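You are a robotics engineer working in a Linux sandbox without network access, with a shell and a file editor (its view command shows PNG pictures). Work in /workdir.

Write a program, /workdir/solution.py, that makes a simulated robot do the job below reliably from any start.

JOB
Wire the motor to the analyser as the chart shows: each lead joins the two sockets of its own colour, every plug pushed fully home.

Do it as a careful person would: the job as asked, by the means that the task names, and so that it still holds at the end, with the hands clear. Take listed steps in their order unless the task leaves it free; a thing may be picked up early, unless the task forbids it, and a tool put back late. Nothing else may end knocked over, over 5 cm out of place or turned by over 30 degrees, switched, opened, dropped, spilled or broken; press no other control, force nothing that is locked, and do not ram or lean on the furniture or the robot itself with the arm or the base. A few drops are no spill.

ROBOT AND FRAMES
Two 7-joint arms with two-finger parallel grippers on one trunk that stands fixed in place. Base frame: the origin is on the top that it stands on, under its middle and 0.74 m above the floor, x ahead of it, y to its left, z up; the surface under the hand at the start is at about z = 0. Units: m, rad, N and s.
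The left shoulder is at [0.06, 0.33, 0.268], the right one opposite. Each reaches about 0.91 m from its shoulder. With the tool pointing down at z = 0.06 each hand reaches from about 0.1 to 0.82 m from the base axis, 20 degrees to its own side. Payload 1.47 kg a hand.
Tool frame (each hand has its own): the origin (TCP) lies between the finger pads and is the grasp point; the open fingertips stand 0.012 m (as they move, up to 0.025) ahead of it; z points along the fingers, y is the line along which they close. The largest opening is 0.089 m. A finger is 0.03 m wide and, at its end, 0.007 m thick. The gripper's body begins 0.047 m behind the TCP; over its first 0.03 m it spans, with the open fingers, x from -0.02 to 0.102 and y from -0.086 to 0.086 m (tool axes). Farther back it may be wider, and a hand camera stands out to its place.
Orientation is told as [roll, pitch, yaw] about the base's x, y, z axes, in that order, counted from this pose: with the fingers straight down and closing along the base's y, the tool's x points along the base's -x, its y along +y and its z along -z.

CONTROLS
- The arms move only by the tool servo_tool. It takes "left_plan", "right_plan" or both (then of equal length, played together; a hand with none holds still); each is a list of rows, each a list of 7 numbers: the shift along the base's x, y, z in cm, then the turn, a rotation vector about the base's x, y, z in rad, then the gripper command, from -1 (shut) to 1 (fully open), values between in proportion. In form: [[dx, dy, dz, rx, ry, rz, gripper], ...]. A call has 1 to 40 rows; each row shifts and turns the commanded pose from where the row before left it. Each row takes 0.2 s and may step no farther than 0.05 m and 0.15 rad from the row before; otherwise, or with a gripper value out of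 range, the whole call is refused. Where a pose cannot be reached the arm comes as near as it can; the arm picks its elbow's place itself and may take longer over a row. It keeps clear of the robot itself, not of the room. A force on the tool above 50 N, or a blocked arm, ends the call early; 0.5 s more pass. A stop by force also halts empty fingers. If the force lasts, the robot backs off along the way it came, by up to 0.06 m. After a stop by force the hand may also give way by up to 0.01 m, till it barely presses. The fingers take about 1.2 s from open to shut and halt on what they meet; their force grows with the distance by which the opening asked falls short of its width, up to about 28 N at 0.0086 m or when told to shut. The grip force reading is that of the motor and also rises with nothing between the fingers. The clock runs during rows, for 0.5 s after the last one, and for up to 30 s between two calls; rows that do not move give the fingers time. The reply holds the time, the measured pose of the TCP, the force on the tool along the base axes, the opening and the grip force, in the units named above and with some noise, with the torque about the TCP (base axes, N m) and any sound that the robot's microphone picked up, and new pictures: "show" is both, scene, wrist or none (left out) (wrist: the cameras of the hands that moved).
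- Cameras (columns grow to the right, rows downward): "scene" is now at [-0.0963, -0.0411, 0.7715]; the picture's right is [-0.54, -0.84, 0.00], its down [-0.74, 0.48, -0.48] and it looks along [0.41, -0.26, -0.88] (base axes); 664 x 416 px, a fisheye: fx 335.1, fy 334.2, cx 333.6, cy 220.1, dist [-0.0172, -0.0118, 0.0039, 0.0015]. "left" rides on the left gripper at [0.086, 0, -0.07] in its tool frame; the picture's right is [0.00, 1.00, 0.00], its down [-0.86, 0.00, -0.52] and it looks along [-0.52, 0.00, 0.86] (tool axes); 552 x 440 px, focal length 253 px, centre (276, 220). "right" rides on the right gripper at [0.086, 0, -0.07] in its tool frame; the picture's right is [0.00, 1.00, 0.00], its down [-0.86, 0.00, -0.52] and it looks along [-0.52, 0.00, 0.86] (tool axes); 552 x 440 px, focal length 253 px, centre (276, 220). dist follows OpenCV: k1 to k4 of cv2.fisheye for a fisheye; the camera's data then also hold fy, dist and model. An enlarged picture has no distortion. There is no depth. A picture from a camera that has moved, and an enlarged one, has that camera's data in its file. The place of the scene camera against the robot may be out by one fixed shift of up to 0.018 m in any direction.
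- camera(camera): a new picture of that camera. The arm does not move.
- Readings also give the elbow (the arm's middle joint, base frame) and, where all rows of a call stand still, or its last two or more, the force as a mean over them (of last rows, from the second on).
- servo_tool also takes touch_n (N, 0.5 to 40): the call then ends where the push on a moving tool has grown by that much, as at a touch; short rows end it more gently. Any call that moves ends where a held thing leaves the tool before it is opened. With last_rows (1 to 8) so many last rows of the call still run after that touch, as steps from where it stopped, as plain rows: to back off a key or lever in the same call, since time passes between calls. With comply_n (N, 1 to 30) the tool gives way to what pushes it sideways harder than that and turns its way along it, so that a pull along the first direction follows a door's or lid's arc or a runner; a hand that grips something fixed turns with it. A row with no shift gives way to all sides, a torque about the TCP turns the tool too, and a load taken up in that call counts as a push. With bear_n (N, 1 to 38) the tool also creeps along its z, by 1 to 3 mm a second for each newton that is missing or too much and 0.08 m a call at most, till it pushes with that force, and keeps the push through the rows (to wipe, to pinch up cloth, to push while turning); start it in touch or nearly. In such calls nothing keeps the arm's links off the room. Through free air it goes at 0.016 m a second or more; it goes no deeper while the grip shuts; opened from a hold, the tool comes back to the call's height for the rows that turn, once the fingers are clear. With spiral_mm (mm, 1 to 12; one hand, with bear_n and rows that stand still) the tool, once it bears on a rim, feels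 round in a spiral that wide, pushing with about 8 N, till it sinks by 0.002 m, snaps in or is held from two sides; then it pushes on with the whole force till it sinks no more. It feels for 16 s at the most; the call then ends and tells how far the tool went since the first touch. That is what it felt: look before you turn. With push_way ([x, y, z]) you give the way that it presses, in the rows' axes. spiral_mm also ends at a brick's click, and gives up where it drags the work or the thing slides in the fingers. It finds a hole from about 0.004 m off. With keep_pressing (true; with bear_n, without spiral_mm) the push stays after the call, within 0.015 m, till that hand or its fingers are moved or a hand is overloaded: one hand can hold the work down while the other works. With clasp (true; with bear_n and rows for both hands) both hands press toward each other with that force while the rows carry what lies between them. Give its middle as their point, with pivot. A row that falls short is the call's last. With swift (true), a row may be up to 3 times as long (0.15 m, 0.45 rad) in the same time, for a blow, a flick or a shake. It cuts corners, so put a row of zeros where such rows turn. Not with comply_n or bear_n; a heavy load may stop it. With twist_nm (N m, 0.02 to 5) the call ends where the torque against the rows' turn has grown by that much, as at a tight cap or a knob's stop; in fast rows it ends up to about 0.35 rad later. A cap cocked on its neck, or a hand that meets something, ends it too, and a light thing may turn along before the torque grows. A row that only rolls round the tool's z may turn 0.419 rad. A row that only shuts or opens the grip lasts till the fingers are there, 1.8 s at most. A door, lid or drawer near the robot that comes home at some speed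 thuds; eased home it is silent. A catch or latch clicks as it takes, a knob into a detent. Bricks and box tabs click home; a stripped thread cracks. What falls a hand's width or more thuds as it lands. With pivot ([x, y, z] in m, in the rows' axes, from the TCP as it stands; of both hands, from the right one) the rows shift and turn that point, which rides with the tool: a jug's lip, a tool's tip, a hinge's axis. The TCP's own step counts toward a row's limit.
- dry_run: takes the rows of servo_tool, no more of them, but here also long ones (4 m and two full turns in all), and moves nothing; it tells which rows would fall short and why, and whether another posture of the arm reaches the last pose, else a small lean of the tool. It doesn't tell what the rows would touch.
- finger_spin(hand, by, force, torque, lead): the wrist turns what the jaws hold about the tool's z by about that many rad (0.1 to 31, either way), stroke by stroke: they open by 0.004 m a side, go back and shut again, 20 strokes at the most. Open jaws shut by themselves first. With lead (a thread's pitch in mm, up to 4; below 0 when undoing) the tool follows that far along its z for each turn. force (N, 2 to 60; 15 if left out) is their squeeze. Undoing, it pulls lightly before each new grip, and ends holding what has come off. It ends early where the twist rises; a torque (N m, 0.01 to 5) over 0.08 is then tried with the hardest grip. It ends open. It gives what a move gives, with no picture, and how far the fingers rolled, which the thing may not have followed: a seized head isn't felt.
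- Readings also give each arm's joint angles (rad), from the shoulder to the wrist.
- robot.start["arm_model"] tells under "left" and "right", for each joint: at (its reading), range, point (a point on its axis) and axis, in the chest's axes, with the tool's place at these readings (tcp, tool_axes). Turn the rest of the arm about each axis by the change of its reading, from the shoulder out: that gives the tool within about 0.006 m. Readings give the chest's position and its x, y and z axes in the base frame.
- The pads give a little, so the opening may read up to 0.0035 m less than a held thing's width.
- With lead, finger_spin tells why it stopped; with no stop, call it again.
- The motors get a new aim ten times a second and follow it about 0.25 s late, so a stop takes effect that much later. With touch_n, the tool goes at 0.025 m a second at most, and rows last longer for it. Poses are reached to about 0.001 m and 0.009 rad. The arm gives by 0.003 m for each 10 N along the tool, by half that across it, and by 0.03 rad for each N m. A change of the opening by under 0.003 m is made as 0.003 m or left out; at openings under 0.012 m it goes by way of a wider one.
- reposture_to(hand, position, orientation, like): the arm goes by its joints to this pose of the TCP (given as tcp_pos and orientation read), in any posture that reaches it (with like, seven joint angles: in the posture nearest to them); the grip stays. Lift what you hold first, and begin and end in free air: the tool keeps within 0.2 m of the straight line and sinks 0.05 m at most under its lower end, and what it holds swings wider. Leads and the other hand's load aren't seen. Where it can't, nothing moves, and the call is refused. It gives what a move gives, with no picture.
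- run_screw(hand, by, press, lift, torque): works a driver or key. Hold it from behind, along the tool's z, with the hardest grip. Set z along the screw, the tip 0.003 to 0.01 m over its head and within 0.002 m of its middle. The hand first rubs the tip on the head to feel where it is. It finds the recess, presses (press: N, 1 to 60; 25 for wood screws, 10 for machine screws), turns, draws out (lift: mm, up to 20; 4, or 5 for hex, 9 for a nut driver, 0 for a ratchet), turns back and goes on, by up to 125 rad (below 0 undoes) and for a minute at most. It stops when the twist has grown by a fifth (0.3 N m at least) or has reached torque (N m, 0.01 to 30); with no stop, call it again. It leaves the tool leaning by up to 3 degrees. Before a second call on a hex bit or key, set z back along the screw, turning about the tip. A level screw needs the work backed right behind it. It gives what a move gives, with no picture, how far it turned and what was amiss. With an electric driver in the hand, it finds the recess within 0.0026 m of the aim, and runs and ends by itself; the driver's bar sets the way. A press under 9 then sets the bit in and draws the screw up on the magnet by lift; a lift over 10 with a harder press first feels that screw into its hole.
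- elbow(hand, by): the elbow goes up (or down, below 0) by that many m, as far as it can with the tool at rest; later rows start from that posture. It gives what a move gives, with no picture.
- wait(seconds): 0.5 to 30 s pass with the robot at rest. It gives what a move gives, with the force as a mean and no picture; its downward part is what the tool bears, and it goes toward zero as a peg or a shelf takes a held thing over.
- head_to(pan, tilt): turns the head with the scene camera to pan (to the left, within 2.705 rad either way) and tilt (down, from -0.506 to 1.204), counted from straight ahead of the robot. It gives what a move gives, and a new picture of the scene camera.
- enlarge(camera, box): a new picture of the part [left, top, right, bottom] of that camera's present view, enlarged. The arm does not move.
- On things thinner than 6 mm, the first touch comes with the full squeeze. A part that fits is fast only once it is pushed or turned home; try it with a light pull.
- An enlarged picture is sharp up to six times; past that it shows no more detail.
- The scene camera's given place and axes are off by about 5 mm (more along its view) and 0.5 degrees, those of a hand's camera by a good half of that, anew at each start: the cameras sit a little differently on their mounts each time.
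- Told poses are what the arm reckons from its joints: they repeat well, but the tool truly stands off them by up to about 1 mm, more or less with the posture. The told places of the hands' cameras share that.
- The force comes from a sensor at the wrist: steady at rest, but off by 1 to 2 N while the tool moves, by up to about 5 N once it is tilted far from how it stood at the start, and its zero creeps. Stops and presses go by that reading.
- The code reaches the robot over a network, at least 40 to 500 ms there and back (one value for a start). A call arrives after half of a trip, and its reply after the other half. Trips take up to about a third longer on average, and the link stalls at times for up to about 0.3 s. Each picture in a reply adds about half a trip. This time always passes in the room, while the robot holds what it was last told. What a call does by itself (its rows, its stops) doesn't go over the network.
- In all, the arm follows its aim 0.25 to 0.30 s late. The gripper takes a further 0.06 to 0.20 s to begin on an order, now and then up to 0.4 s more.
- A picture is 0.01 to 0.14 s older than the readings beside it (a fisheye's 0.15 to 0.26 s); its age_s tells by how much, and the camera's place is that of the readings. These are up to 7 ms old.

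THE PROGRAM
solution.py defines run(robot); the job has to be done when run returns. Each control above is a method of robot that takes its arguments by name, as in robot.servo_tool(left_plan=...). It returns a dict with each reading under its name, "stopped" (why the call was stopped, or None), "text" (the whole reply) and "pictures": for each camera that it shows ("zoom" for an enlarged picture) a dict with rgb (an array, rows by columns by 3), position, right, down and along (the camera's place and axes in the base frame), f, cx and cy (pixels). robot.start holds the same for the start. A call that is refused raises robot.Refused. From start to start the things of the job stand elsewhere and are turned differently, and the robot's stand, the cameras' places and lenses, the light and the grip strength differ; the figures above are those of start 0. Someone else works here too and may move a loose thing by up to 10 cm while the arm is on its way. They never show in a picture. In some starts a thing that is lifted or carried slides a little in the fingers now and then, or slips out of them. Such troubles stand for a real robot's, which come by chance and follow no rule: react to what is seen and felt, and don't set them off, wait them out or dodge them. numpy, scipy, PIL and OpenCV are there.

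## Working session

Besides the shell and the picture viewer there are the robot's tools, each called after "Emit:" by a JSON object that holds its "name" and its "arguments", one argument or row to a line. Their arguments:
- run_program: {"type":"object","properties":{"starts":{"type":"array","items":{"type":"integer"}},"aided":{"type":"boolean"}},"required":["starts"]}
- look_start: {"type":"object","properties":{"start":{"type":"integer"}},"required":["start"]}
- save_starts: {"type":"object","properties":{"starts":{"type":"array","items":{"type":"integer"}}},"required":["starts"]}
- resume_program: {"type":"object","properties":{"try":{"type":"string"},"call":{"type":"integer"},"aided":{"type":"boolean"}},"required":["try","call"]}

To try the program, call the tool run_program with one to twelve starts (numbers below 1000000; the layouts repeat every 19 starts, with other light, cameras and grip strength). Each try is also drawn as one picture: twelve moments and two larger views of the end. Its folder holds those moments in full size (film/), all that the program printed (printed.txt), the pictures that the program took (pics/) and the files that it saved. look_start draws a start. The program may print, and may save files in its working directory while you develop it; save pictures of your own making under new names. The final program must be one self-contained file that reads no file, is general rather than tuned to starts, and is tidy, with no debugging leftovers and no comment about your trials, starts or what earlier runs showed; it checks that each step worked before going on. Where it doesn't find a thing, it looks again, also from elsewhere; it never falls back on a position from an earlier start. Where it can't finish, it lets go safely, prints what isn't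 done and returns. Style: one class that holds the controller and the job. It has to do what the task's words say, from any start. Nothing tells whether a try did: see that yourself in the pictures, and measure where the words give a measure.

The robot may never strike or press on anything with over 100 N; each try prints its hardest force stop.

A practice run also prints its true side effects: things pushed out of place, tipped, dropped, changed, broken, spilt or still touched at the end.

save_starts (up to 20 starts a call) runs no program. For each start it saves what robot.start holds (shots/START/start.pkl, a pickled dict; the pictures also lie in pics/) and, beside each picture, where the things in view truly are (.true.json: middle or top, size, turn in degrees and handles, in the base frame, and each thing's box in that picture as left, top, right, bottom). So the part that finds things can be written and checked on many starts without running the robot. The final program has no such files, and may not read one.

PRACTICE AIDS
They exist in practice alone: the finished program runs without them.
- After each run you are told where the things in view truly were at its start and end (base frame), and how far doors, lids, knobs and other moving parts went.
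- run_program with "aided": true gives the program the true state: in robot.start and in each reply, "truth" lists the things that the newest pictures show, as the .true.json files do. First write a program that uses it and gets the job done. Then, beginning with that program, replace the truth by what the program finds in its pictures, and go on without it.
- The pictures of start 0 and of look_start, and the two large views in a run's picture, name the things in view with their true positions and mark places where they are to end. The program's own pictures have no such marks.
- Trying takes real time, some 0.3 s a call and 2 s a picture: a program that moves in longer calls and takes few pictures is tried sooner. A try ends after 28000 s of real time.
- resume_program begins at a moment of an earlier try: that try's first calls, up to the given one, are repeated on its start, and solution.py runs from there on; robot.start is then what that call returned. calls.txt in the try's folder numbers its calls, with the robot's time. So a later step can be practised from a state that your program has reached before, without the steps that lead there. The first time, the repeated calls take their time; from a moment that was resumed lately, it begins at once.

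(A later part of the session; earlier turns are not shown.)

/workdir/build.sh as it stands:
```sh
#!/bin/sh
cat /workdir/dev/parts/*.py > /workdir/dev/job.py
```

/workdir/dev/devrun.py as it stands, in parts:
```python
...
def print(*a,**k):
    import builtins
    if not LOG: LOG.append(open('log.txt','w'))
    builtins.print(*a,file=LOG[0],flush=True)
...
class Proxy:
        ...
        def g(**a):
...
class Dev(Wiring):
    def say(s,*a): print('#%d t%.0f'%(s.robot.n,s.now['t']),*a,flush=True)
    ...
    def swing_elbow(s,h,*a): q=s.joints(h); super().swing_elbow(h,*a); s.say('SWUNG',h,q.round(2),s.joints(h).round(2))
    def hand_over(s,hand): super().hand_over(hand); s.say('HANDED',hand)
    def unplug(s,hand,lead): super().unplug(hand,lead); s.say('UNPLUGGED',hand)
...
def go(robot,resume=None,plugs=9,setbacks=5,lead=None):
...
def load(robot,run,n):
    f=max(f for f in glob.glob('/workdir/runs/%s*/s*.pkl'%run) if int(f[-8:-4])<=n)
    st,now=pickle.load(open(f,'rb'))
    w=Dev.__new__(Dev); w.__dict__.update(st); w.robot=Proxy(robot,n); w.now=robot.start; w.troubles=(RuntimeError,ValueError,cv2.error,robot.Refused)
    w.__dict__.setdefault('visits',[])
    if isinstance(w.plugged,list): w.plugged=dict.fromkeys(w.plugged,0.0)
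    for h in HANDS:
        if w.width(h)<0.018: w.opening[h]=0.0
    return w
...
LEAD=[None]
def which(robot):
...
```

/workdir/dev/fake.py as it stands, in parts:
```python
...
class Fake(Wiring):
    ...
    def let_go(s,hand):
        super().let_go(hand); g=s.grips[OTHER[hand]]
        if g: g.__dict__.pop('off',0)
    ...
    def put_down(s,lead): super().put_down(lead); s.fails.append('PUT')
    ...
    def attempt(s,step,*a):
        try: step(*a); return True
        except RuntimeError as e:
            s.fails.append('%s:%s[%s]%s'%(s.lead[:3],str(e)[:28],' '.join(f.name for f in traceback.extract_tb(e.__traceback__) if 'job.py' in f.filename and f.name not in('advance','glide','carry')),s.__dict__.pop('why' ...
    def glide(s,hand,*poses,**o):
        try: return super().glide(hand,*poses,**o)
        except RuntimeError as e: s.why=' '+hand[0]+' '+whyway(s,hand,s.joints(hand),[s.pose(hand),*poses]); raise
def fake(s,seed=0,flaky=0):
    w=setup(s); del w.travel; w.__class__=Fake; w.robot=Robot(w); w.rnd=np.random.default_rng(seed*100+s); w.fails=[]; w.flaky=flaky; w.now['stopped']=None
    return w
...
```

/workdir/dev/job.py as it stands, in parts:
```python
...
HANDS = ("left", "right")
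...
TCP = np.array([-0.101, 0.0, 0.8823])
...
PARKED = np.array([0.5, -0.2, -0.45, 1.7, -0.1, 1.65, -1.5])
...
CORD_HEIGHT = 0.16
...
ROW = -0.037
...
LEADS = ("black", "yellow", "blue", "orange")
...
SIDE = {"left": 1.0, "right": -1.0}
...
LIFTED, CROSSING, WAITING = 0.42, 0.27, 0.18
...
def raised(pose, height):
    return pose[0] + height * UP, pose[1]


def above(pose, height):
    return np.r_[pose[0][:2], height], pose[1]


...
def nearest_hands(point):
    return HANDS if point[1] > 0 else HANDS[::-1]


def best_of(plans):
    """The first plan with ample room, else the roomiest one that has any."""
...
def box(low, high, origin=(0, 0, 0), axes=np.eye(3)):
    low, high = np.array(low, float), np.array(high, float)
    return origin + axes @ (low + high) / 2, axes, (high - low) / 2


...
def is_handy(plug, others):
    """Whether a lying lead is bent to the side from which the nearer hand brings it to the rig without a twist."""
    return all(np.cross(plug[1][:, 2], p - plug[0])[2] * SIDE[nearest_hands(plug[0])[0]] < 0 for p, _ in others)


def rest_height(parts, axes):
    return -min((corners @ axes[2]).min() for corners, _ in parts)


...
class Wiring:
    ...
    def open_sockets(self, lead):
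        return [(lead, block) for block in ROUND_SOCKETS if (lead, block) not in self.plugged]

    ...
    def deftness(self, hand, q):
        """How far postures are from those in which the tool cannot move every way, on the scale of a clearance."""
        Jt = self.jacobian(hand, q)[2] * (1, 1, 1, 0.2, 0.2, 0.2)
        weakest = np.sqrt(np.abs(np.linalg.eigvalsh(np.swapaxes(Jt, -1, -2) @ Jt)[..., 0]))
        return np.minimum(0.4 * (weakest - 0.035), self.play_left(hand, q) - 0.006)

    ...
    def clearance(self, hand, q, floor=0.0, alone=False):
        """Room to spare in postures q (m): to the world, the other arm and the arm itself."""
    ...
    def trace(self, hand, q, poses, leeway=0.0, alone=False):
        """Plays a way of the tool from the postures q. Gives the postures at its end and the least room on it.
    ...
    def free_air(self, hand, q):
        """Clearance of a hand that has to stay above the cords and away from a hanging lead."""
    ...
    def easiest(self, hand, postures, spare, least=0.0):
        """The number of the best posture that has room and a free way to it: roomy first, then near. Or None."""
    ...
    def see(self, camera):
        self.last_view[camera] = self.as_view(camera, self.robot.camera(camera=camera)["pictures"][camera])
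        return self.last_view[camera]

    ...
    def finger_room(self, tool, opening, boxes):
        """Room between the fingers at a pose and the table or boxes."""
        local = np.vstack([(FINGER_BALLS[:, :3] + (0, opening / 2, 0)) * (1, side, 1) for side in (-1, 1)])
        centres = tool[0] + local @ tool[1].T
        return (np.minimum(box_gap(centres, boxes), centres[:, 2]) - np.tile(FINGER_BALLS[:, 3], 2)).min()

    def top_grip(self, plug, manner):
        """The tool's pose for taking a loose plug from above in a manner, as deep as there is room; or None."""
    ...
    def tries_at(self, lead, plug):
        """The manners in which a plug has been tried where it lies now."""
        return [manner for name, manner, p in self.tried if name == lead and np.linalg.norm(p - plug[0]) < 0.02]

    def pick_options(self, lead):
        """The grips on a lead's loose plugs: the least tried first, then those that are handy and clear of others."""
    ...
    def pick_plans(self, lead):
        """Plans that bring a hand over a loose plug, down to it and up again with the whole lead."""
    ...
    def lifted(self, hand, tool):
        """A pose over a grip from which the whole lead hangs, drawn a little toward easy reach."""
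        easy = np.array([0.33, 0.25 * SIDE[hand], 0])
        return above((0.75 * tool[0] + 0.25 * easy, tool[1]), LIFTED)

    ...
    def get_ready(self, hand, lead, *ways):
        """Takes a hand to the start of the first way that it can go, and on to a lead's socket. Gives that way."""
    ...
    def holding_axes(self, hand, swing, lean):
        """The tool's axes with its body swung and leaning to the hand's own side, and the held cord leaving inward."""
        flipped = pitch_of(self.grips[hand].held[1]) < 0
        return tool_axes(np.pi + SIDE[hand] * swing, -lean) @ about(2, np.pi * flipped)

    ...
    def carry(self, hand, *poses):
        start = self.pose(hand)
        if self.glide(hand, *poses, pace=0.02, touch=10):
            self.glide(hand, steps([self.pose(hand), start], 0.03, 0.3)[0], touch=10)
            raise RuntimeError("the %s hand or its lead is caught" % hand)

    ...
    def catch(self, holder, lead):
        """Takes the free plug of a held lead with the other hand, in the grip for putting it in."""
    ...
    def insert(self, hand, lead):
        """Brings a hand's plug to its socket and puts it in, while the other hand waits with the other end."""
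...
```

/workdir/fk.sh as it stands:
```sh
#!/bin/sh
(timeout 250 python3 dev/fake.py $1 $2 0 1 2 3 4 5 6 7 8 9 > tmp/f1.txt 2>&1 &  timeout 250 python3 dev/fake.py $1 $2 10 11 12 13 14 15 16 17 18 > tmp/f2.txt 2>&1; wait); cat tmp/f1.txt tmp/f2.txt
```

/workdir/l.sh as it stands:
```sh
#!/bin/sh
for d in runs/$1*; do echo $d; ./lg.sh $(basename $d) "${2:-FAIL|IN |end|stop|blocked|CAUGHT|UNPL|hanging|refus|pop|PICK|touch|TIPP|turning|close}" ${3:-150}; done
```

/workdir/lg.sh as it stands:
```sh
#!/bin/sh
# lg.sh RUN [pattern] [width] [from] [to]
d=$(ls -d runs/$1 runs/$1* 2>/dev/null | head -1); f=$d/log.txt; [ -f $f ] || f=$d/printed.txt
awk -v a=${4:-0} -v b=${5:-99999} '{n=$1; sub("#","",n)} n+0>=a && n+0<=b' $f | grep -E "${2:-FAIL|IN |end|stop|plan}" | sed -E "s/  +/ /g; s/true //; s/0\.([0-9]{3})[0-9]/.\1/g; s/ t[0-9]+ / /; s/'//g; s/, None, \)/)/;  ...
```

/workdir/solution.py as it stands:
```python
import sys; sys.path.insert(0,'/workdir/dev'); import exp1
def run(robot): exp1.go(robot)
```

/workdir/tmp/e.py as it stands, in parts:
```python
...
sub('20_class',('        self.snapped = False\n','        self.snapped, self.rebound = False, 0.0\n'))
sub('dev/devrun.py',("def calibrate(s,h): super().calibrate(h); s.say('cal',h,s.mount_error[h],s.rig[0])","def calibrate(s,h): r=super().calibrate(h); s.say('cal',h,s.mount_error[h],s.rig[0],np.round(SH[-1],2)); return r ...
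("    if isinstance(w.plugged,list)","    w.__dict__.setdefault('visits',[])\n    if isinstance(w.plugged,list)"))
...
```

```bash
cd /workdir; python3 - <<'E'
import sys; sys.path.insert(0,'dev'); from ed import sub
sub('58_lead',(('        R = self.holding_axes(hand, 1.2, 0)\n',None),'''        ways = [[(origin + axes @ (x + back, y * SIDE[hand], z), self.holding_axes(hand, swing, 0)) for x, y, z in LAYING]
                for back in (0, 0.07) for swing in (1.2, 0.5, 1.9)]
        _, over, end = self.get_ready(hand, None, *ways) if len(self.open_sockets(lead)) > 1 else ways[0]
        self.carry(hand, over)
        self.glide(hand, end, pace=0.01, touch=6)
        self.let_go(hand)
'''),('        self.grips[holder].catches += 1\n',''),('chances=chances, catches=0','chances=chances, turns=count(1)'))
sub('00_head',('import islice','import count, islice'))
sub('70_job',('''        elif len(holding) == 1 and not served and self.grips[holding[0]].catches >= 3:
            self.put_down(lead)
        elif len(holding) == 1 and not served:
            self.catch(holding[0], lead)
''','''        elif len(holding) == 1 and not served:
            if next(self.grips[holding[0]].turns) % 4:
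                self.catch(holding[0], lead)
            else:
                self.put_down(lead)
'''),('calls for."""','calls for. A lead that cannot be caught is put down and taken anew."""'))
sub('05_things',('''# How far across the row''','''# The TCP's way, in the rig's axes, for laying a lead out beside the rig.
LAYING = ((0.1, 0.28, 0.5), (ROW, 0.21, WAITING), (ROW, 0.21, 0.04))

# How far across the row'''))
sub('58_lead',('turns=count(1)','catches=0'))
sub('00_head',('import count, islice','import islice'))
sub('70_job',('''            if next(self.grips[holding[0]].turns) % 4:
''','''            self.grips[holding[0]].catches += 1
            if self.grips[holding[0]].catches % 4:
'''))
E
./build.sh; ./fk.sh 1 0.12 | cut -c1-150 | grep -v "not seen\|plug is not see" | grep -v PUT;  ./fk.sh 3 0.15 | cut -c1-150 | grep -v "not seen\|plug is not see" | grep -vE "PUT|in 8"
cat > dev/hp.py <<'E'
import sys; sys.path.insert(0,'/workdir/dev')
from fake import *
for s in range(19):
    w=fake(s); t=''
    for h in HANDS: w.attempt(w.park,h)
    for lead in LEADS:
        p=best_of(islice(w.pick_plans(lead),10)); o=[q for q,_ in w.loose[lead] if q is not p.plug]
        t+=' %s:%s%s%s'%(lead[:3],p.hand[0],'+' if np.cross(p.plug[1][:,2],o[0][0]-p.plug[0])[2]*SIDE[p.hand]<0 else '-','' if p.hand==nearest_hands(p.plug[0])[0] else 'F')
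    print(s,t)
E
python3 dev/hp.py
```

```text
0 in 8 calls 729 far 0.307 big 1.5 17s [10, 10, 10, 10]
     1 bla:the hands cannot move on wit[together]
1 in 8 calls 797 far 0.306 big 1.4 19s [10, 10, 10, 10, 10]
2 in 8 calls 389 far 0.301 big 1.7 9s [10, 10, 10, 10]
3 in 8 calls 754 far 0.302 big 1.8 18s [10, 10, 7, 10, 10]
4 in 8 calls 473 far 0.295 big 1.2 11s [10, 10, 10, 10, 10]
5 in 8 calls 422 far 0.302 big 2.0 12s [10, 10, 10, 10]
6 in 8 calls 681 far 0.294 big 1.6 17s [10, 10, 10, 10, 10, 10]
7 in 8 calls 436 far 0.299 big 1.2 15s [7, 10, 10, 7, 7]
8 in 8 calls 440 far 0.294 big 1.1 12s [4, 10, 4, 4]
9 in 8 calls 695 far 0.298 big 1.5 18s [10, 10, 10, 10, 10]
10 in 8 calls 333 far 0.296 big 1.2 7s [10, 10, 10, 10]
11 in 8 calls 762 far 0.299 big 1.6 18s [10, 10, 10, 7]
12 in 8 calls 692 far 0.302 big 1.9 19s [10, 10, 10, 10, 10]
     1 ora:the hands cannot move on wit[together]
13 in 8 calls 698 far 0.294 big 1.6 18s [10, 10, 10, 10]
14 in 8 calls 804 far 0.299 big 1.3 18s [10, 10, 10, 10, 10]
     1 bla:the black plug is caught ask[catch]
15 in 8 calls 540 far 0.300 big 1.6 14s [10, 10, 10, 10, 10]
16 in 8 calls 445 far 0.298 big 1.6 13s [10, 10, 10, 10]
17 in 8 calls 678 far 0.298 big 1.6 15s [10, 10, 10, 10, 10]
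18 in 8 calls 626 far 0.294 big 1.9 16s [10, 10, 10, 10, 10]
4 in 6 calls 1059 far 0.298 big 1.4 27s [10, 10, 10, 10]
     1 bla:the black plug is caught ask[catch]
11 in 4 calls 818 far 0.294 big 1.6 20s [10, 7]
     5 ora:the right hand has no postur[put_down get_ready]
     5 blu:the right hand has no postur[put_down get_ready]
0  bla:r+ yel:r-F blu:r+ ora:r-F
1  bla:r+ yel:r-F blu:l-F ora:r-F
2  bla:r+ yel:r-F blu:r+ ora:r-F
3  bla:r+ yel:l+ blu:r+ ora:r-F
4  bla:l-F yel:r-F blu:l-F ora:l+
5  bla:l-F yel:r-F blu:r+ ora:r-FTraceback (most recent call last):
  File "/workdir/dev/hp.py", line 8, in <module>
    t+=' %s:%s%s%s'%(lead[:3],p.hand[0],'+' if np.cross(p.plug[1][:,2],o[0][0]-p.plug[0])[2]*SIDE[p.hand]<0 else '-','' if p.hand==nearest_hands(p.plug[0])[0] else 'F')
                                                                       ~^^^
IndexError: list index out of range
```

```bash
cd /workdir; python3 - <<'E'
import sys; sys.path.insert(0,'dev'); from ed import sub
sub('16_plugs',(('def is_handy(','def rest_height('),'''def is_handy(hand, plug, others):
    """Whether a lying lead bends from a plug to the side from which a hand brings it to the rig without a twist."""
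    return all(np.cross(plug[1][:, 2], p - plug[0])[2] * SIDE[hand] < 0 for p, _ in others)


'''))
sub('55_plan',(('    def pick_options(','    def lifted('),'''    def pick_options(self, lead):
        """The grips on a lead's loose plugs: the least tried first, then those that are handy and clear of others."""
        options = []
        for plug, view in self.loose[lead]:
            partners = [pose for pose, _ in self.loose[lead] if pose is not plug]
            neighbours = [box((-0.007, -0.0085, -0.03), (0.007, 0.0085, 0.01), *pose)
                          for plugs in self.loose.values() for pose, _ in plugs if pose is not plug]
            tries = self.tries_at(lead, plug)
            for manner in product((np.pi, 0), (0, 0.35, -0.35, 0.7, -0.7), (0.032, 0.023)):
                tool = self.top_grip(plug, manner)
                if tool and manner not in tries:
                    crowding = max(0.003 - self.finger_room(raised(tool, 0.003), manner[2], neighbours), 0)
                    cost = len(tries) + 100 * crowding + 0.3 * abs(manner[1]) - 10 * manner[2] + 20 * tool[0][2]
                    options += [(cost - 0.6 * is_handy(hand, plug, partners), hand, plug, view, manner, tool)
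                                for hand in nearest_hands(plug[0])]
        return [option[1:] for option in sorted(options, key=lambda option: option[0])]

    def pick_plans(self, lead):
        """Plans that bring a hand over a loose plug, down to it and up again with the whole lead."""
        for hand, plug, view, manner, tool in self.pick_options(lead):
            postures = self.postures(hand, *tool, step=0.12)
            room = np.minimum(self.clearance(hand, postures), self.deftness(hand, postures))
            postures, room = postures[room > 0], room[room > 0]
            starts, down = self.trace(hand, postures, [tool, above(tool, CORD_HEIGHT + 0.04)])
            up = self.trace(hand, starts, [above(tool, CORD_HEIGHT + 0.04), self.lifted(hand, tool)])[1]
            room = np.min([room, down, up, self.free_air(hand, starts)], 0)
            best = self.easiest(hand, starts, room)
            if best is not None:
                homely = np.abs(starts[best] - PARKED)[:4].max() < 1.6
                yield SimpleNamespace(plug=plug, view=view, manner=manner, hand=hand, start=starts[best],
                                      room=room[best] * (1 if homely else 0.2))

'''))
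E
./build.sh; sed -i "s/'+' if np.cross.*<0 else '-'/'+' if is_handy(p.hand,p.plug,o) else '-'/; s/t+=' %s:%s%s%s'%(lead\[:3\],/t+=' %s:%.0f %.2f %s%s%s'%(lead[:3],p.room*1000,p.manner[1],/" dev/hp.py; time python3 dev/hp.py; cat dev/off.py
```

```text
0  bla:12 0.35 r+ yel:13 0.00 r+F blu:14 0.00 r+ ora:15 0.00 r+F
1  bla:7 0.35 r+ yel:9 0.70 r+F blu:12 0.00 l+F ora:15 0.00 r+F
2  bla:15 0.00 r+ yel:12 0.00 r+F blu:8 0.00 r+ ora:15 0.00 r+F
3  bla:9 0.00 r+ yel:15 0.35 l+ blu:15 0.00 r+ ora:12 0.00 r+F
4  bla:13 0.35 r+ yel:12 -0.35 r+F blu:15 0.00 l+F ora:15 0.00 r+F
5  bla:15 0.35 r+ yel:7 -0.35 r+F blu:10 0.00 r+ ora:11 0.00 r+F
6  bla:11 0.35 r+ yel:14 0.70 r-F blu:13 0.00 r+ ora:15 0.00 r+F
7  bla:11 0.00 l+F yel:15 -0.35 l+ blu:4 -0.35 r+ ora:9 -0.35 r+F
8  bla:11 0.35 r+ yel:10 0.00 r+F blu:15 -0.35 l+F ora:15 0.00 r+F
9  bla:14 0.70 r+ yel:13 0.35 l+ blu:11 0.00 r+ ora:15 0.00 r+F
10  bla:11 0.00 l+F yel:8 0.00 r+F blu:11 0.00 l+F ora:15 0.00 r+F
11  bla:11 0.35 r+ yel:6 0.00 r+F blu:11 0.00 r+ ora:7 0.70 r+F
12  bla:10 0.00 r+ yel:4 -0.35 r+F blu:12 0.00 r+ ora:15 0.00 r+F
13  bla:8 -0.35 r+ yel:9 0.35 l+ blu:8 0.00 l+F ora:15 0.00 r+F
14  bla:13 0.00 r+ yel:15 -0.35 r-F blu:9 0.35 r+ ora:11 0.00 r+F
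15  bla:11 0.70 r+ yel:15 -0.35 l+ blu:10 0.70 r+ ora:15 0.00 r+F
16  bla:10 0.35 r+ yel:5 -0.70 l+ blu:10 0.00 r+ ora:5 -0.70 r+F
17  bla:11 0.00 r+ yel:9 -0.35 r+F blu:10 0.00 r+ ora:15 0.00 r+F
18  bla:14 0.00 r+ yel:5 -0.70 l+ blu:9 0.00 r+ ora:12 0.00 r+F
import sys; sys.path.insert(0,'/workdir/dev')
from data import *
def setup(s):
    w=W(s); T=truth(s)
    rig=[t for t in T if t['name']=='motor test rig'][0]; ch=[t for t in T if t['name']=='wiring chart'][0]
    w.rig=(np.array(rig['centre'])*[1,1,0],about(2,np.radians(rig['yaw']+90)))
    A=about(2,np.radians(ch['yaw']+90)); foot=np.array(ch['centre'])*[1,1,0]-A[:,0]*0.0965
    w.room=w.room[:3]+[box((-1,0.53,-1),(2,2,2)),box((0.7,-2,-1),(2,2,2)),box((0,-0.21,0),(0.1,0.21,0.283),foot,A@about(1,0.36))]
    w.now=dict(w.now)
    for h in HANDS: put(w,h,PARKED)
    for b in ROUND_SOCKETS:
        w.sockets.update({(l,b):y for l,y in zip(PHASES,ROUND_SOCKETS[b])}); w.sockets['black',b]=FLAT_SOCKETS[b]
    for t in T:
        if 'plug' in t['name']:
            lead=t['name'].split()[0].replace('sensor','black'); a=np.radians(t['yaw']+90); d=np.array([np.cos(a),np.sin(a),0])
            w.loose.setdefault(lead,[]).append(((np.r_[t['centre'][:2],0.0065]+d*(0.0125 if lead=='black' else 0.01),plug_axes(d)),None))
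    def travel(h,q):
        if w.route(h,w.joints(h),q) is None: raise RuntimeError('no route')
        put(w,h,q)
    w.travel=travel
    return w
def put(w,h,q):
    p,R=w.forward(h,q); w.now[h+'_joint angles']=np.array(q); w.now[h+'_tcp_pos']=p; w.now[h+'_orientation']=Rotation.from_matrix(R@TOOL_DOWN).as_euler('xyz')
real	0m25.659s
user	0m25.162s
sys	0m0.692s
```

```bash
cd /workdir; cat > dev/stub.py <<'E'
import sys; sys.path.insert(0,'/workdir/dev'); import devrun
def run(robot):
    if robot.start['t']>5: devrun.go(robot,resume=devrun.which(robot),lead=devrun.LEAD[0],setbacks=8,plugs=0)
    else: devrun.go(robot,setbacks=14)
E
cp dev/stub.py solution.py; python3 - <<'E'
import sys; sys.path.insert(0,'dev'); from ed import sub
sub('dev/devrun.py',("    w.__dict__.setdefault('visits',[])\n","    w.__dict__.setdefault('visits',[])\n    for g in w.grips.values():\n        if g: g.__dict__.setdefault('catches',0)\n"),
 ("    def hand_over(","    def put_down(s,lead): super().put_down(lead); s.say('PUT DOWN'); s.see('scene')\n    def hand_over("),
 ("            s.n+=1\n","            s.n+=1\n            if k=='reposture_to' and np.abs(np.subtract(o[a['hand']+'_joint angles'],a['like'])).max()>0.2: print('   #%d STRAYED'%s.n,np.round(a['like'],2),o[a['hand']+'_joint angles'])\n"))
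E
```

```text
(no output)
```

Emit:
{"name": "run_program", "arguments": {
  "starts": [80,89,106,109,105,95,110,117,102,113,111,101],
  "aided": true
}}

```text
start 80: the program ran to its end; ended at 1732 s after 835 calls; force stops 0; side effects: none; picture: runs/060_start80/film.png
truly, at the start (base frame, m): blue phase lead middle [0.281, -0.201, 0.003]; blue phase plug middle [0.182, -0.167, 0.006], turned 118.0 degrees; blue phase plug middle [0.202, -0.204, 0.006], turned 118.0 degrees; yellow phase lead middle [0.276, 0.276, 0.003]; yellow phase plug middle [0.169, 0.26, 0.006], turned 109.0 degrees; yellow phase plug middle [0.183, 0.221, 0.006], turned 109.0 degrees; orange phase lead middle [0.375, 0.183, 0.003]; orange phase plug middle [0.268, 0.198, 0.006], turned 93.0 degrees; orange phase plug middle [0.27, 0.156, 0.006], turned 93.0 degrees; sensor lead middle [0.367, -0.327, 0.003]; sensor plug middle [0.268, -0.288, 0.006], turned 80.0 degrees; sensor plug middle [0.261, -0.33, 0.006], turned 80.0 degrees; wiring chart middle [0.63, -0.022, 0.133], turned -102.0 degrees; motor test rig middle [0.359, -0.044, 0.027], turned -73.0 degrees
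truly, at the end (base frame, m): blue phase lead middle [0.263, -0.03, 0.102]; blue phase plug middle [0.343, -0.116, 0.055], turned -74.0 degrees; blue phase plug middle [0.288, 0.064, 0.054], turned -115.0 degrees; yellow phase lead middle [0.272, -0.066, 0.089]; yellow phase plug middle [0.352, -0.144, 0.055], turned -118.0 degrees; yellow phase plug middle [0.296, 0.036, 0.054], turned -71.0 degrees; orange phase lead middle [0.281, -0.096, 0.106]; orange phase plug middle [0.361, -0.173, 0.055], turned -115.0 degrees; orange phase plug middle [0.305, 0.007, 0.055], turned -71.0 degrees; sensor lead middle [0.267, -0.076, 0.075]; sensor plug middle [0.333, -0.085, 0.058], turned -73.0 degrees; sensor plug middle [0.315, -0.024, 0.057], turned -75.0 degrees

start 89: the program ran to its end; ended at 1597 s after 912 calls; force stops 0; side effects: none; picture: runs/060_start89/film.png
truly, at the start (base frame, m): blue phase lead middle [0.265, -0.204, 0.005]; blue phase plug middle [0.156, -0.189, 0.006], turned 112.0 degrees; blue phase plug middle [0.171, -0.228, 0.006], turned 112.0 degrees; yellow phase lead middle [0.298, 0.301, 0.003]; yellow phase plug middle [0.193, 0.276, 0.006], turned 114.0 degrees; yellow phase plug middle [0.21, 0.238, 0.006], turned 114.0 degrees; orange phase lead middle [0.336, 0.165, 0.003]; orange phase plug middle [0.228, 0.169, 0.006], turned 99.0 degrees; orange phase plug middle [0.235, 0.127, 0.006], turned 99.0 degrees; sensor lead middle [0.269, -0.254, 0.003]; sensor plug middle [0.169, -0.288, 0.006], turned 120.0 degrees; sensor plug middle [0.189, -0.324, 0.006], turned 120.0 degrees; motor test rig middle [0.39, -0.04, 0.027], turned -83.0 degrees; wiring chart middle [0.641, -0.013, 0.133], turned -96.0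 degrees
truly, at the end (base frame, m): blue phase lead middle [0.299, -0.017, 0.082]; blue phase plug middle [0.362, -0.108, 0.054], turned -88.0 degrees; blue phase plug middle [0.34, 0.079, 0.054], turned -72.0 degrees; yellow phase lead middle [0.303, -0.054, 0.085]; yellow phase plug middle [0.366, -0.138, 0.055], turned -84.0 degrees; yellow phase plug middle [0.343, 0.049, 0.054], turned -38.0 degrees; orange phase lead middle [0.305, -0.076, 0.099]; orange phase plug middle [0.369, -0.167, 0.054], turned -128.0 degrees; orange phase plug middle [0.347, 0.019, 0.055], turned -82.0 degrees; sensor lead middle [0.292, -0.046, 0.077]; sensor plug middle [0.359, -0.077, 0.057], turned -82.0 degrees; sensor plug middle [0.35, -0.012, 0.058], turned -82.0 degrees

start 106: the program ran to its end; ended at 1726 s after 994 calls; force stops 0; side effects: sensor lead is still touched; picture: runs/060_start106/film.png
truly, at the start (base frame, m): blue phase lead middle [0.378, -0.234, 0.042]; blue phase plug middle [0.302, -0.218, 0.006], turned 86.0 degrees; blue phase plug middle [0.3, -0.26, 0.006], turned 86.0 degrees; yellow phase lead middle [0.331, 0.351, 0.003]; yellow phase plug middle [0.23, 0.311, 0.006], turned 122.0 degrees; yellow phase plug middle [0.252, 0.276, 0.006], turned 122.0 degrees; orange phase lead middle [0.237, 0.238, 0.003]; orange phase plug middle [0.129, 0.23, 0.006], turned 105.0 degrees; orange phase plug middle [0.14, 0.189, 0.006], turned 105.0 degrees; sensor lead middle [0.296, -0.317, 0.003]; sensor plug middle [0.2, -0.361, 0.006], turned 125.0 degrees; sensor plug middle [0.224, -0.395, 0.006], turned 125.0 degrees; wiring chart middle [0.497, -0.076, 0.133], turned -98.0 degrees; motor test rig middle [0.208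, -0.027, 0.027], turned -102.0 degrees
truly, at the end (base frame, m): blue phase lead middle [0.139, 0.014, 0.074]; blue phase plug middle [0.16, -0.083, 0.054], turned -43.0 degrees; blue phase plug middle [0.198, 0.101, 0.055], turned 172.0 degrees; yellow phase lead middle [0.121, -0.013, 0.087]; yellow phase plug middle [0.154, -0.112, 0.055], turned -108.0 degrees; yellow phase plug middle [0.192, 0.072, 0.054], turned -55.0 degrees; orange phase lead middle [0.148, -0.047, 0.088]; orange phase plug middle [0.186, 0.043, 0.056], turned -55.0 degrees; orange phase plug middle [0.148, -0.142, 0.054], turned -61.0 degrees; sensor lead middle [0.111, -0.013, 0.074]; sensor plug middle [0.166, -0.052, 0.057], turned -102.0 degrees; sensor plug middle [0.179, 0.011, 0.057], turned -101.0 degrees; wiring chart middle [0.497, -0.076, 0.133], turned -98.0 degrees

start 109: the program ran to its end; ended at 2367 s after 1288 calls; force stops 0; side effects: none; picture: runs/060_start109/film.png
truly, at the start (base frame, m): blue phase lead middle [0.238, -0.223, 0.003]; blue phase plug middle [0.127, -0.214, 0.006], turned 113.0 degrees; blue phase plug middle [0.144, -0.253, 0.006], turned 113.0 degrees; yellow phase lead middle [0.255, 0.274, 0.003]; yellow phase plug middle [0.149, 0.297, 0.006], turned 89.0 degrees; yellow phase plug middle [0.148, 0.256, 0.006], turned 89.0 degrees; orange phase lead middle [0.192, 0.102, 0.003]; orange phase plug middle [0.112, 0.091, 0.006], turned 73.0 degrees; orange phase plug middle [0.1, 0.051, 0.006], turned 73.0 degrees; sensor lead middle [0.447, -0.339, 0.003]; sensor plug middle [0.341, -0.341, 0.006], turned 103.0 degrees; sensor plug middle [0.35, -0.382, 0.006], turned 103.0 degrees; wiring chart middle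 [0.568, 0.014, 0.133], turned -92.0 degrees; motor test rig middle [0.28, -0.044, 0.027], turned -99.0 degrees
truly, at the end (base frame, m): blue phase lead middle [0.199, 0.004, 0.081]; blue phase plug middle [0.235, -0.102, 0.054], turned -128.0 degrees; blue phase plug middle [0.264, 0.084, 0.054], turned -127.0 degrees; yellow phase lead middle [0.207, -0.025, 0.075]; yellow phase plug middle [0.26, 0.055, 0.055], turned 140.0 degrees; yellow phase plug middle [0.23, -0.131, 0.055], turned -62.0 degrees; orange phase lead middle [0.231, -0.061, 0.087]; orange phase plug middle [0.226, -0.161, 0.054], turned 115.0 degrees; orange phase plug middle [0.255, 0.025, 0.055], turned 81.0 degrees; sensor lead middle [0.196, -0.04, 0.055]; sensor plug middle [0.24, -0.071, 0.057], turned -99.0 degrees; sensor plug middle [0.25, -0.007, 0.058], turned -100.0 degrees

start 105: the program ran to its end; ended at 1599 s after 901 calls; force stops 0; side effects: none; picture: runs/060_start105/film.png
truly, at the start (base frame, m): blue phase lead middle [0.273, -0.223, 0.005]; blue phase plug middle [0.17, -0.184, 0.006], turned 87.0 degrees; blue phase plug middle [0.168, -0.226, 0.006], turned 87.0 degrees; yellow phase lead middle [0.364, 0.288, 0.003]; yellow phase plug middle [0.26, 0.317, 0.006], turned 85.0 degrees; yellow phase plug middle [0.256, 0.275, 0.006], turned 85.0 degrees; orange phase lead middle [0.291, 0.161, 0.003]; orange phase plug middle [0.184, 0.143, 0.006], turned 110.0 degrees; sensor lead middle [0.323, -0.251, 0.003]; sensor plug middle [0.218, -0.266, 0.006], turned 109.0 degrees; sensor plug middle [0.232, -0.305, 0.006], turned 109.0 degrees; motor test rig middle [0.335, -0.047, 0.027], turned -91.0 degrees; wiring chart middle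 [0.619, 0.051, 0.133], turned -93.0 degrees
truly, at the end (base frame, m): blue phase lead middle [0.248, -0.016, 0.083]; blue phase plug middle [0.298, -0.111, 0.055], turned -94.0 degrees; yellow phase lead middle [0.247, -0.05, 0.085]; yellow phase plug middle [0.298, -0.141, 0.055], turned -93.0 degrees; yellow phase plug middle [0.3, 0.047, 0.055], turned -45.0 degrees; orange phase lead middle [0.244, -0.073, 0.101]; orange phase plug middle [0.297, -0.171, 0.055], turned -132.0 degrees; sensor lead middle [0.237, -0.042, 0.078]; sensor plug middle [0.298, -0.079, 0.057], turned -91.0 degrees; sensor plug middle [0.299, -0.015, 0.057], turned -90.0 degrees

start 95: the program ran to its end; ended at 1771 s after 926 calls; force stops 0; side effects: none; picture: runs/060_start95/film.png
truly, at the start (base frame, m): blue phase lead middle [0.315, -0.233, 0.004]; blue phase plug middle [0.255, -0.146, 0.006], turned 81.0 degrees; blue phase plug middle [0.248, -0.187, 0.006], turned 81.0 degrees; yellow phase lead middle [0.308, 0.246, 0.003]; yellow phase plug middle [0.211, 0.294, 0.006], turned 75.0 degrees; yellow phase plug middle [0.2, 0.253, 0.006], turned 75.0 degrees; orange phase lead middle [0.301, 0.138, 0.003]; orange phase plug middle [0.194, 0.155, 0.006], turned 92.0 degrees; orange phase plug middle [0.196, 0.113, 0.006], turned 92.0 degrees; sensor lead middle [0.254, -0.234, 0.003]; sensor plug middle [0.152, -0.196, 0.006], turned 102.0 degrees; sensor plug middle [0.161, -0.238, 0.006], turned 102.0 degrees; wiring chart middle [0.613, -0.073, 0.133], turned -101.0 degrees; motor test rig middle [0.375, -0.053, 0.027], turned -91.0 degrees
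truly, at the end (base frame, m): blue phase lead middle [0.377, -0.004, 0.112]; blue phase plug middle [0.339, -0.116, 0.055], turned -94.0 degrees; blue phase plug middle [0.343, 0.072, 0.055], turned -143.0 degrees; yellow phase lead middle [0.286, -0.049, 0.093]; yellow phase plug middle [0.337, -0.146, 0.055], turned -117.0 degrees; yellow phase plug middle [0.342, 0.042, 0.054], turned -89.0 degrees; orange phase lead middle [0.286, -0.078, 0.097]; orange phase plug middle [0.337, -0.176, 0.055], turned -133.0 degrees; orange phase plug middle [0.341, 0.012, 0.054], turned -91.0 degrees; sensor lead middle [0.342, 0.0, 0.072]; sensor plug middle [0.339, -0.082, 0.057], turned -92.0 degrees; sensor plug middle [0.34, -0.021, 0.057], turned -91.0 degrees; wiring chart middle [0.613, -0.073, 0.133], turned -101.0 degrees

start 110: the program ran to its end; ended at 1633 s after 843 calls; force stops 0; side effects: none; picture: runs/060_start110/film.png
truly, at the start (base frame, m): blue phase lead middle [0.152, -0.227, 0.005]; blue phase plug middle [0.052, -0.179, 0.006], turned 89.0 degrees; blue phase plug middle [0.051, -0.221, 0.006], turned 89.0 degrees; yellow phase lead middle [0.348, 0.339, 0.003]; yellow phase plug middle [0.241, 0.356, 0.006], turned 92.0 degrees; yellow phase plug middle [0.243, 0.314, 0.006], turned 92.0 degrees; orange phase lead middle [0.331, 0.197, 0.003]; orange phase plug middle [0.235, 0.225, 0.006], turned 80.0 degrees; orange phase plug middle [0.228, 0.184, 0.006], turned 80.0 degrees; sensor lead middle [0.253, -0.323, 0.003]; sensor plug middle [0.175, -0.252, 0.006], turned 59.0 degrees; sensor plug middle [0.154, -0.288, 0.006], turned 59.0 degrees; wiring chart middle [0.51, 0.006, 0.133], turned -84.0 degrees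; motor test rig middle [0.279, -0.041, 0.027], turned -100.0 degrees
truly, at the end (base frame, m): blue phase lead middle [0.209, 0.013, 0.069]; blue phase plug middle [0.233, -0.098, 0.054], turned -160.0 degrees; blue phase plug middle [0.265, 0.087, 0.054], turned -101.0 degrees; yellow phase lead middle [0.191, -0.03, 0.087]; yellow phase plug middle [0.227, -0.128, 0.054], turned -102.0 degrees; yellow phase plug middle [0.259, 0.058, 0.055], turned -54.0 degrees; orange phase lead middle [0.192, -0.047, 0.076]; orange phase plug middle [0.222, -0.157, 0.054], turned 170.0 degrees; orange phase plug middle [0.254, 0.028, 0.055], turned -50.0 degrees; sensor lead middle [0.184, -0.028, 0.072]; sensor plug middle [0.238, -0.067, 0.057], turned -100.0 degrees; sensor plug middle [0.249, -0.002, 0.057], turned -100.0 degrees

start 117: the program ran to its end; ended at 2433 s after 1145 calls; force stops 0; side effects: none; picture: runs/060_start117/film.png
truly, at the start (base frame, m): blue phase lead middle [0.409, -0.27, 0.003]; blue phase plug middle [0.317, -0.213, 0.006], turned 69.0 degrees; blue phase plug middle [0.302, -0.252, 0.006], turned 69.0 degrees; yellow phase lead middle [0.446, 0.405, 0.003]; yellow phase plug middle [0.338, 0.412, 0.006], turned 98.0 degrees; yellow phase plug middle [0.344, 0.37, 0.006], turned 98.0 degrees; orange phase lead middle [0.383, 0.21, 0.02]; orange phase plug middle [0.346, 0.253, 0.006], turned 56.0 degrees; orange phase plug middle [0.323, 0.218, 0.006], turned 56.0 degrees; sensor lead middle [0.36, -0.365, 0.003]; sensor plug middle [0.275, -0.301, 0.006], turned 64.0 degrees; sensor plug middle [0.257, -0.339, 0.006], turned 64.0 degrees; wiring chart middle [0.531, 0.077, 0.133], turned -88.0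 degrees; motor test rig middle [0.25, 0.013, 0.027], turned -91.0 degrees
truly, at the end (base frame, m): blue phase lead middle [0.162, 0.048, 0.084]; blue phase plug middle [0.214, -0.05, 0.055], turned -136.0 degrees; blue phase plug middle [0.216, 0.138, 0.054], turned -88.0 degrees; yellow phase lead middle [0.163, 0.011, 0.084]; yellow phase plug middle [0.213, -0.08, 0.055], turned -98.0 degrees; yellow phase plug middle [0.215, 0.108, 0.055], turned -42.0 degrees; orange phase lead middle [0.184, -0.029, 0.109]; orange phase plug middle [0.213, -0.11, 0.055], turned 155.0 degrees; orange phase plug middle [0.215, 0.078, 0.054], turned 91.0 degrees; sensor lead middle [0.156, 0.01, 0.07]; sensor plug middle [0.214, -0.019, 0.057], turned -92.0 degrees; sensor plug middle [0.215, 0.046, 0.058], turned -91.0 degrees; wiring chart middle [0.531, 0.077, 0.133], turned -88.0 degrees

start 102: the program ran to its end; ended at 1642 s after 951 calls; force stops 0; side effects: none; picture: runs/060_start102/film.png
truly, at the start (base frame, m): blue phase lead middle [0.141, -0.133, 0.025]; blue phase plug middle [0.041, -0.123, 0.006], turned 97.0 degrees; blue phase plug middle [0.045, -0.165, 0.006], turned 97.0 degrees; yellow phase lead middle [0.327, 0.391, 0.003]; yellow phase plug middle [0.22, 0.377, 0.006], turned 109.0 degrees; yellow phase plug middle [0.233, 0.337, 0.006], turned 109.0 degrees; orange phase lead middle [0.242, 0.222, 0.003]; orange phase plug middle [0.138, 0.253, 0.006], turned 84.0 degrees; orange phase plug middle [0.134, 0.211, 0.006], turned 84.0 degrees; sensor lead middle [0.317, -0.231, 0.003]; sensor plug middle [0.218, -0.268, 0.006], turned 122.0 degrees; sensor plug middle [0.24, -0.304, 0.006], turned 122.0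 degrees; wiring chart middle [0.519, -0.085, 0.133], turned -79.0 degrees; motor test rig middle [0.214, 0.002, 0.027], turned -78.0 degrees
truly, at the end (base frame, m): blue phase lead middle [0.118, 0.015, 0.102]; blue phase plug middle [0.192, -0.068, 0.055], turned -107.0 degrees; yellow phase lead middle [0.127, -0.018, 0.088]; yellow phase plug middle [0.199, -0.098, 0.055], turned -81.0 degrees; yellow phase plug middle [0.159, 0.086, 0.054], turned -45.0 degrees; orange phase lead middle [0.131, -0.045, 0.104]; orange phase plug middle [0.205, -0.127, 0.055], turned -95.0 degrees; orange phase plug middle [0.165, 0.057, 0.055], turned -77.0 degrees; sensor lead middle [0.117, -0.014, 0.078]; sensor plug middle [0.186, -0.038, 0.058], turned -77.0 degrees; sensor plug middle [0.172, 0.025, 0.057], turned -76.0 degrees; wiring chart middle [0.519, -0.085, 0.133], turned -79.0 degrees

start 113: the program ran to its end; ended at 1505 s after 844 calls; force stops 0; side effects: none; picture: runs/060_start113/film.png
truly, at the start (base frame, m): blue phase lead middle [0.218, -0.152, 0.003]; blue phase plug middle [0.124, -0.099, 0.006], turned 72.0 degrees; blue phase plug middle [0.111, -0.139, 0.006], turned 72.0 degrees; yellow phase lead middle [0.26, 0.293, 0.003]; yellow phase plug middle [0.155, 0.319, 0.006], turned 87.0 degrees; yellow phase plug middle [0.152, 0.278, 0.006], turned 87.0 degrees; orange phase lead middle [0.351, 0.266, 0.004]; orange phase plug middle [0.246, 0.295, 0.007], turned 85.0 degrees; orange phase plug middle [0.243, 0.253, 0.006], turned 86.0 degrees; sensor lead middle [0.375, -0.248, 0.003]; sensor plug middle [0.269, -0.248, 0.006], turned 101.0 degrees; sensor plug middle [0.277, -0.289, 0.006], turned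 101.0 degrees; wiring chart middle [0.564, 0.11, 0.133], turned -98.0 degrees; motor test rig middle [0.278, 0.03, 0.027], turned -97.0 degrees
truly, at the end (base frame, m): blue phase lead middle [0.195, 0.075, 0.094]; blue phase plug middle [0.234, -0.028, 0.054], turned -144.0 degrees; blue phase plug middle [0.258, 0.158, 0.054], turned -95.0 degrees; yellow phase lead middle [0.189, 0.034, 0.094]; yellow phase plug middle [0.23, -0.058, 0.055], turned -13.0 degrees; yellow phase plug middle [0.254, 0.128, 0.055], turned -142.0 degrees; orange phase lead middle [0.186, 0.015, 0.093]; orange phase plug middle [0.226, -0.088, 0.054], turned -145.0 degrees; orange phase plug middle [0.251, 0.098, 0.055], turned -94.0 degrees; sensor lead middle [0.179, 0.037, 0.085]; sensor plug middle [0.238, 0.004, 0.057], turned -98.0 degrees; sensor plug middle [0.246, 0.067, 0.058], turned -98.0 degrees; wiring chart middle [0.564, 0.11, 0.133], turned -98.0 degrees

start 111: the program ran to its end; ended at 1519 s after 895 calls; force stops 0; side effects: none; picture: runs/060_start111/film.png
truly, at the start (base frame, m): blue phase lead middle [0.441, -0.217, 0.003]; blue phase plug middle [0.333, -0.211, 0.006], turned 98.0 degrees; blue phase plug middle [0.339, -0.253, 0.006], turned 98.0 degrees; yellow phase lead middle [0.305, 0.308, 0.003]; yellow phase plug middle [0.211, 0.36, 0.006], turned 72.0 degrees; yellow phase plug middle [0.197, 0.321, 0.006], turned 72.0 degrees; orange phase lead middle [0.243, 0.228, 0.003]; orange phase plug middle [0.143, 0.269, 0.006], turned 79.0 degrees; orange phase plug middle [0.134, 0.228, 0.006], turned 79.0 degrees; sensor lead middle [0.281, -0.304, 0.003]; sensor plug middle [0.196, -0.241, 0.006], turned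 65.0 degrees; sensor plug middle [0.178, -0.279, 0.006], turned 65.0 degrees; wiring chart middle [0.535, 0.06, 0.133], turned -91.0 degrees; motor test rig middle [0.27, 0.008, 0.027], turned -106.0 degrees
truly, at the end (base frame, m): blue phase lead middle [0.192, 0.059, 0.094]; blue phase plug middle [0.218, -0.044, 0.055], turned -110.0 degrees; blue phase plug middle [0.27, 0.137, 0.054], turned -60.0 degrees; yellow phase lead middle [0.187, 0.037, 0.086]; yellow phase plug middle [0.21, -0.072, 0.055], turned -152.0 degrees; yellow phase plug middle [0.262, 0.108, 0.055], turned -99.0 degrees; orange phase lead middle [0.175, 0.006, 0.093]; orange phase plug middle [0.202, -0.101, 0.055], turned -125.0 degrees; orange phase plug middle [0.254, 0.08, 0.055], turned -104.0 degrees; sensor lead middle [0.177, 0.031, 0.07]; sensor plug middle [0.227, -0.013, 0.057], turned -107.0 degrees; sensor plug middle [0.245, 0.049, 0.058], turned -107.0 degrees; wiring chart middle [0.535, 0.06, 0.133], turned -91.0 degrees

start 101: the program ran to its end; ended at 1544 s after 826 calls; force stops 0; side effects: none; picture: runs/060_start101/film.png
truly, at the start (base frame, m): blue phase lead middle [0.42, -0.341, 0.003]; blue phase plug middle [0.318, -0.306, 0.006], turned 82.0 degrees; blue phase plug middle [0.312, -0.347, 0.006], turned 82.0 degrees; yellow phase lead middle [0.223, 0.254, 0.003]; yellow phase plug middle [0.115, 0.243, 0.006], turned 107.0 degrees; yellow phase plug middle [0.127, 0.203, 0.006], turned 107.0 degrees; orange phase lead middle [0.306, 0.197, 0.003]; orange phase plug middle [0.205, 0.158, 0.006], turned 122.0 degrees; orange phase plug middle [0.228, 0.122, 0.006], turned 122.0 degrees; sensor lead middle [0.306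, -0.408, 0.003]; sensor plug middle [0.203, -0.383, 0.006], turned 88.0 degrees; sensor plug middle [0.201, -0.425, 0.006], turned 87.0 degrees; wiring chart middle [0.552, -0.034, 0.133], turned -91.0 degrees; motor test rig middle [0.254, -0.077, 0.027], turned -91.0 degrees
truly, at the end (base frame, m): blue phase lead middle [0.167, -0.043, 0.084]; blue phase plug middle [0.217, -0.141, 0.054], turned -127.0 degrees; yellow phase lead middle [0.18, -0.081, 0.073]; yellow phase plug middle [0.219, 0.017, 0.055], turned -45.0 degrees; yellow phase plug middle [0.217, -0.171, 0.055], turned -60.0 degrees; orange phase lead middle [0.165, -0.102, 0.093]; orange phase plug middle [0.217, -0.201, 0.055], turned -134.0 degrees; orange phase plug middle [0.219, -0.013, 0.054], turned -87.0 degrees; sensor lead middle [0.17, -0.089, 0.057]; sensor plug middle [0.218, -0.11, 0.057], turned -90.0 degrees; sensor plug middle [0.218, -0.045, 0.057], turned -91.0 degrees
```

```bash
cd /workdir; ./l.sh 060 "FAIL|end|stop|blocked|UNPL|NONE|refus|pop|PUT|STRAY|RAKED" 140
```

```text
runs/060_start101
#826 end 8 {black: 0, yellow: 0, blue: 0, orange: 0}
runs/060_start102
 #37 refused reposture_to it found no way there; nothing moved {hand: left, position: [0.249, 0.054, 0.599], orientation: [0.0, -0.34, -1.57
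#482 FAIL the left hand or its lead is caught [together, carry]
#575 FAIL the blue plug is not seen in the fingers [advance, insert, enter, look_at_socket]
#950 end 8 {black: 0, yellow: 0, blue: 2, orange: 0}
runs/060_start105
 #110 stop: stopped in row 2 (left hand): the held thing left the tool; the commanded pose is now the measured one
#110 FAIL stopped in row 2 (left hand): the held thing left the tool; the commanded pose is now the measured one [advance, insert, carry, gl
#901 end 8 {black: 0, yellow: 0, blue: 1, orange: 0}
runs/060_start106
#77 FAIL the blue plug is caught askew [advance, catch]
#157 FAIL the blue plug is caught askew [advance, catch]
#994 end 8 {black: 0, yellow: 0, blue: 2, orange: 0}
runs/060_start109
#482 FAIL the pin does not meet the rigs face [advance, insert, enter]
#517 RAKED
#538 FAIL the pin does not meet the rigs face [advance, insert, enter]
 #553 [heard: pop]
#555 UNPLUGGED right
#639 RAKED
#658 FAIL the pin does not meet the rigs face [advance, insert, enter]
#683 RAKED
#748 RAKED
 #794 STRAYED [ 1.39 0.05 -1.08 1.73 0.15 1.58 -0.75] [1.068, 0.026, -0.737, 1.737, 0.134, 1.576, -0.726]
#1288 end 8 {black: 0, yellow: 3, blue: 0, orange: 0}
runs/060_start110
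#843 end 8 {black: 0, yellow: 0, blue: 0, orange: 0}
runs/060_start111
#895 end 8 {black: 0, yellow: 0, blue: 0, orange: 0}
runs/060_start113
 #436 refused reposture_to it found no way there; nothing moved {hand: right, position: [0.481, -0.468, 0.616], orientation: [-1.487, 0.368,
#843 end 8 {black: 0, yellow: 0, blue: 0, orange: 0}
runs/060_start117
#669 hanging NONE []
#680 FAIL the orange plug is not seen hanging at the catching place [advance, catch, present]
#774 FAIL the orange plug is caught askew [advance, catch]
#861 FAIL the orange plug is caught askew [advance, catch]
#940 FAIL the orange plug is caught askew [advance, catch]
#1145 end 8 {black: 0, yellow: 0, blue: 0, orange: 4}
runs/060_start80
 #5 STRAYED [ 1.09 0.03 -0.1 2.02 0. 1.09 -1.85] [0.866, 0.04, 0.122, 2.009, -0.009, 1.098, -1.845]
#835 end 8 {black: 0, yellow: 0, blue: 0, orange: 0}
runs/060_start89
 #5 STRAYED [-0.03 0.04 0.99 2.03 -0.04 1.09 -2.03] [0.276, 0.026, 0.682, 2.032, -0.024, 1.089, -2.04]
#912 end 8 {black: 0, yellow: 0, blue: 0, orange: 0}
runs/060_start95
 #5 STRAYED [ 2.2 0.02 -1.2 2.05 0.02 1.09 -2.15] [1.805, 0.012, -0.805, 2.046, 0.01, 1.091, -2.149]
#82 blocked q1:-79@1.0 [ 2.56 -0.26 -1.34 1.18 3.06 -1.65 -0.47]
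#82 FAIL the arms way is not free [together, carry, glide]
 #90 refused reposture_to it found no way there; nothing moved {hand: right, position: [0.448, 0.031, 0.86], orientation: [-2.741, -1.065, -
 #91 refused reposture_to it found no way there; nothing moved {hand: right, position: [0.448, 0.031, 0.86], orientation: [-2.741, -1.065, -
 #92 refused reposture_to it found no way there; nothing moved {hand: right, position: [0.448, 0.031, 0.86], orientation: [-2.741, -1.065, -
#92 FAIL Ref it found no way there; nothing moved [advance, catch, present, get_ready, travel, reposture, reposture, reposture]
 #96 refused reposture_to it found no way there; nothing moved {hand: right, position: [0.314, 0.086, 0.85], orientation: [-1.78, -0.805, -2
 #96 refused reposture_to it found no way there; nothing moved {hand: right, position: [0.431, 0.041, 0.877], orientation: [-2.435, -0.93, -
#921 end 8 {black: 0, yellow: 0, blue: 1, orange: 0}
```

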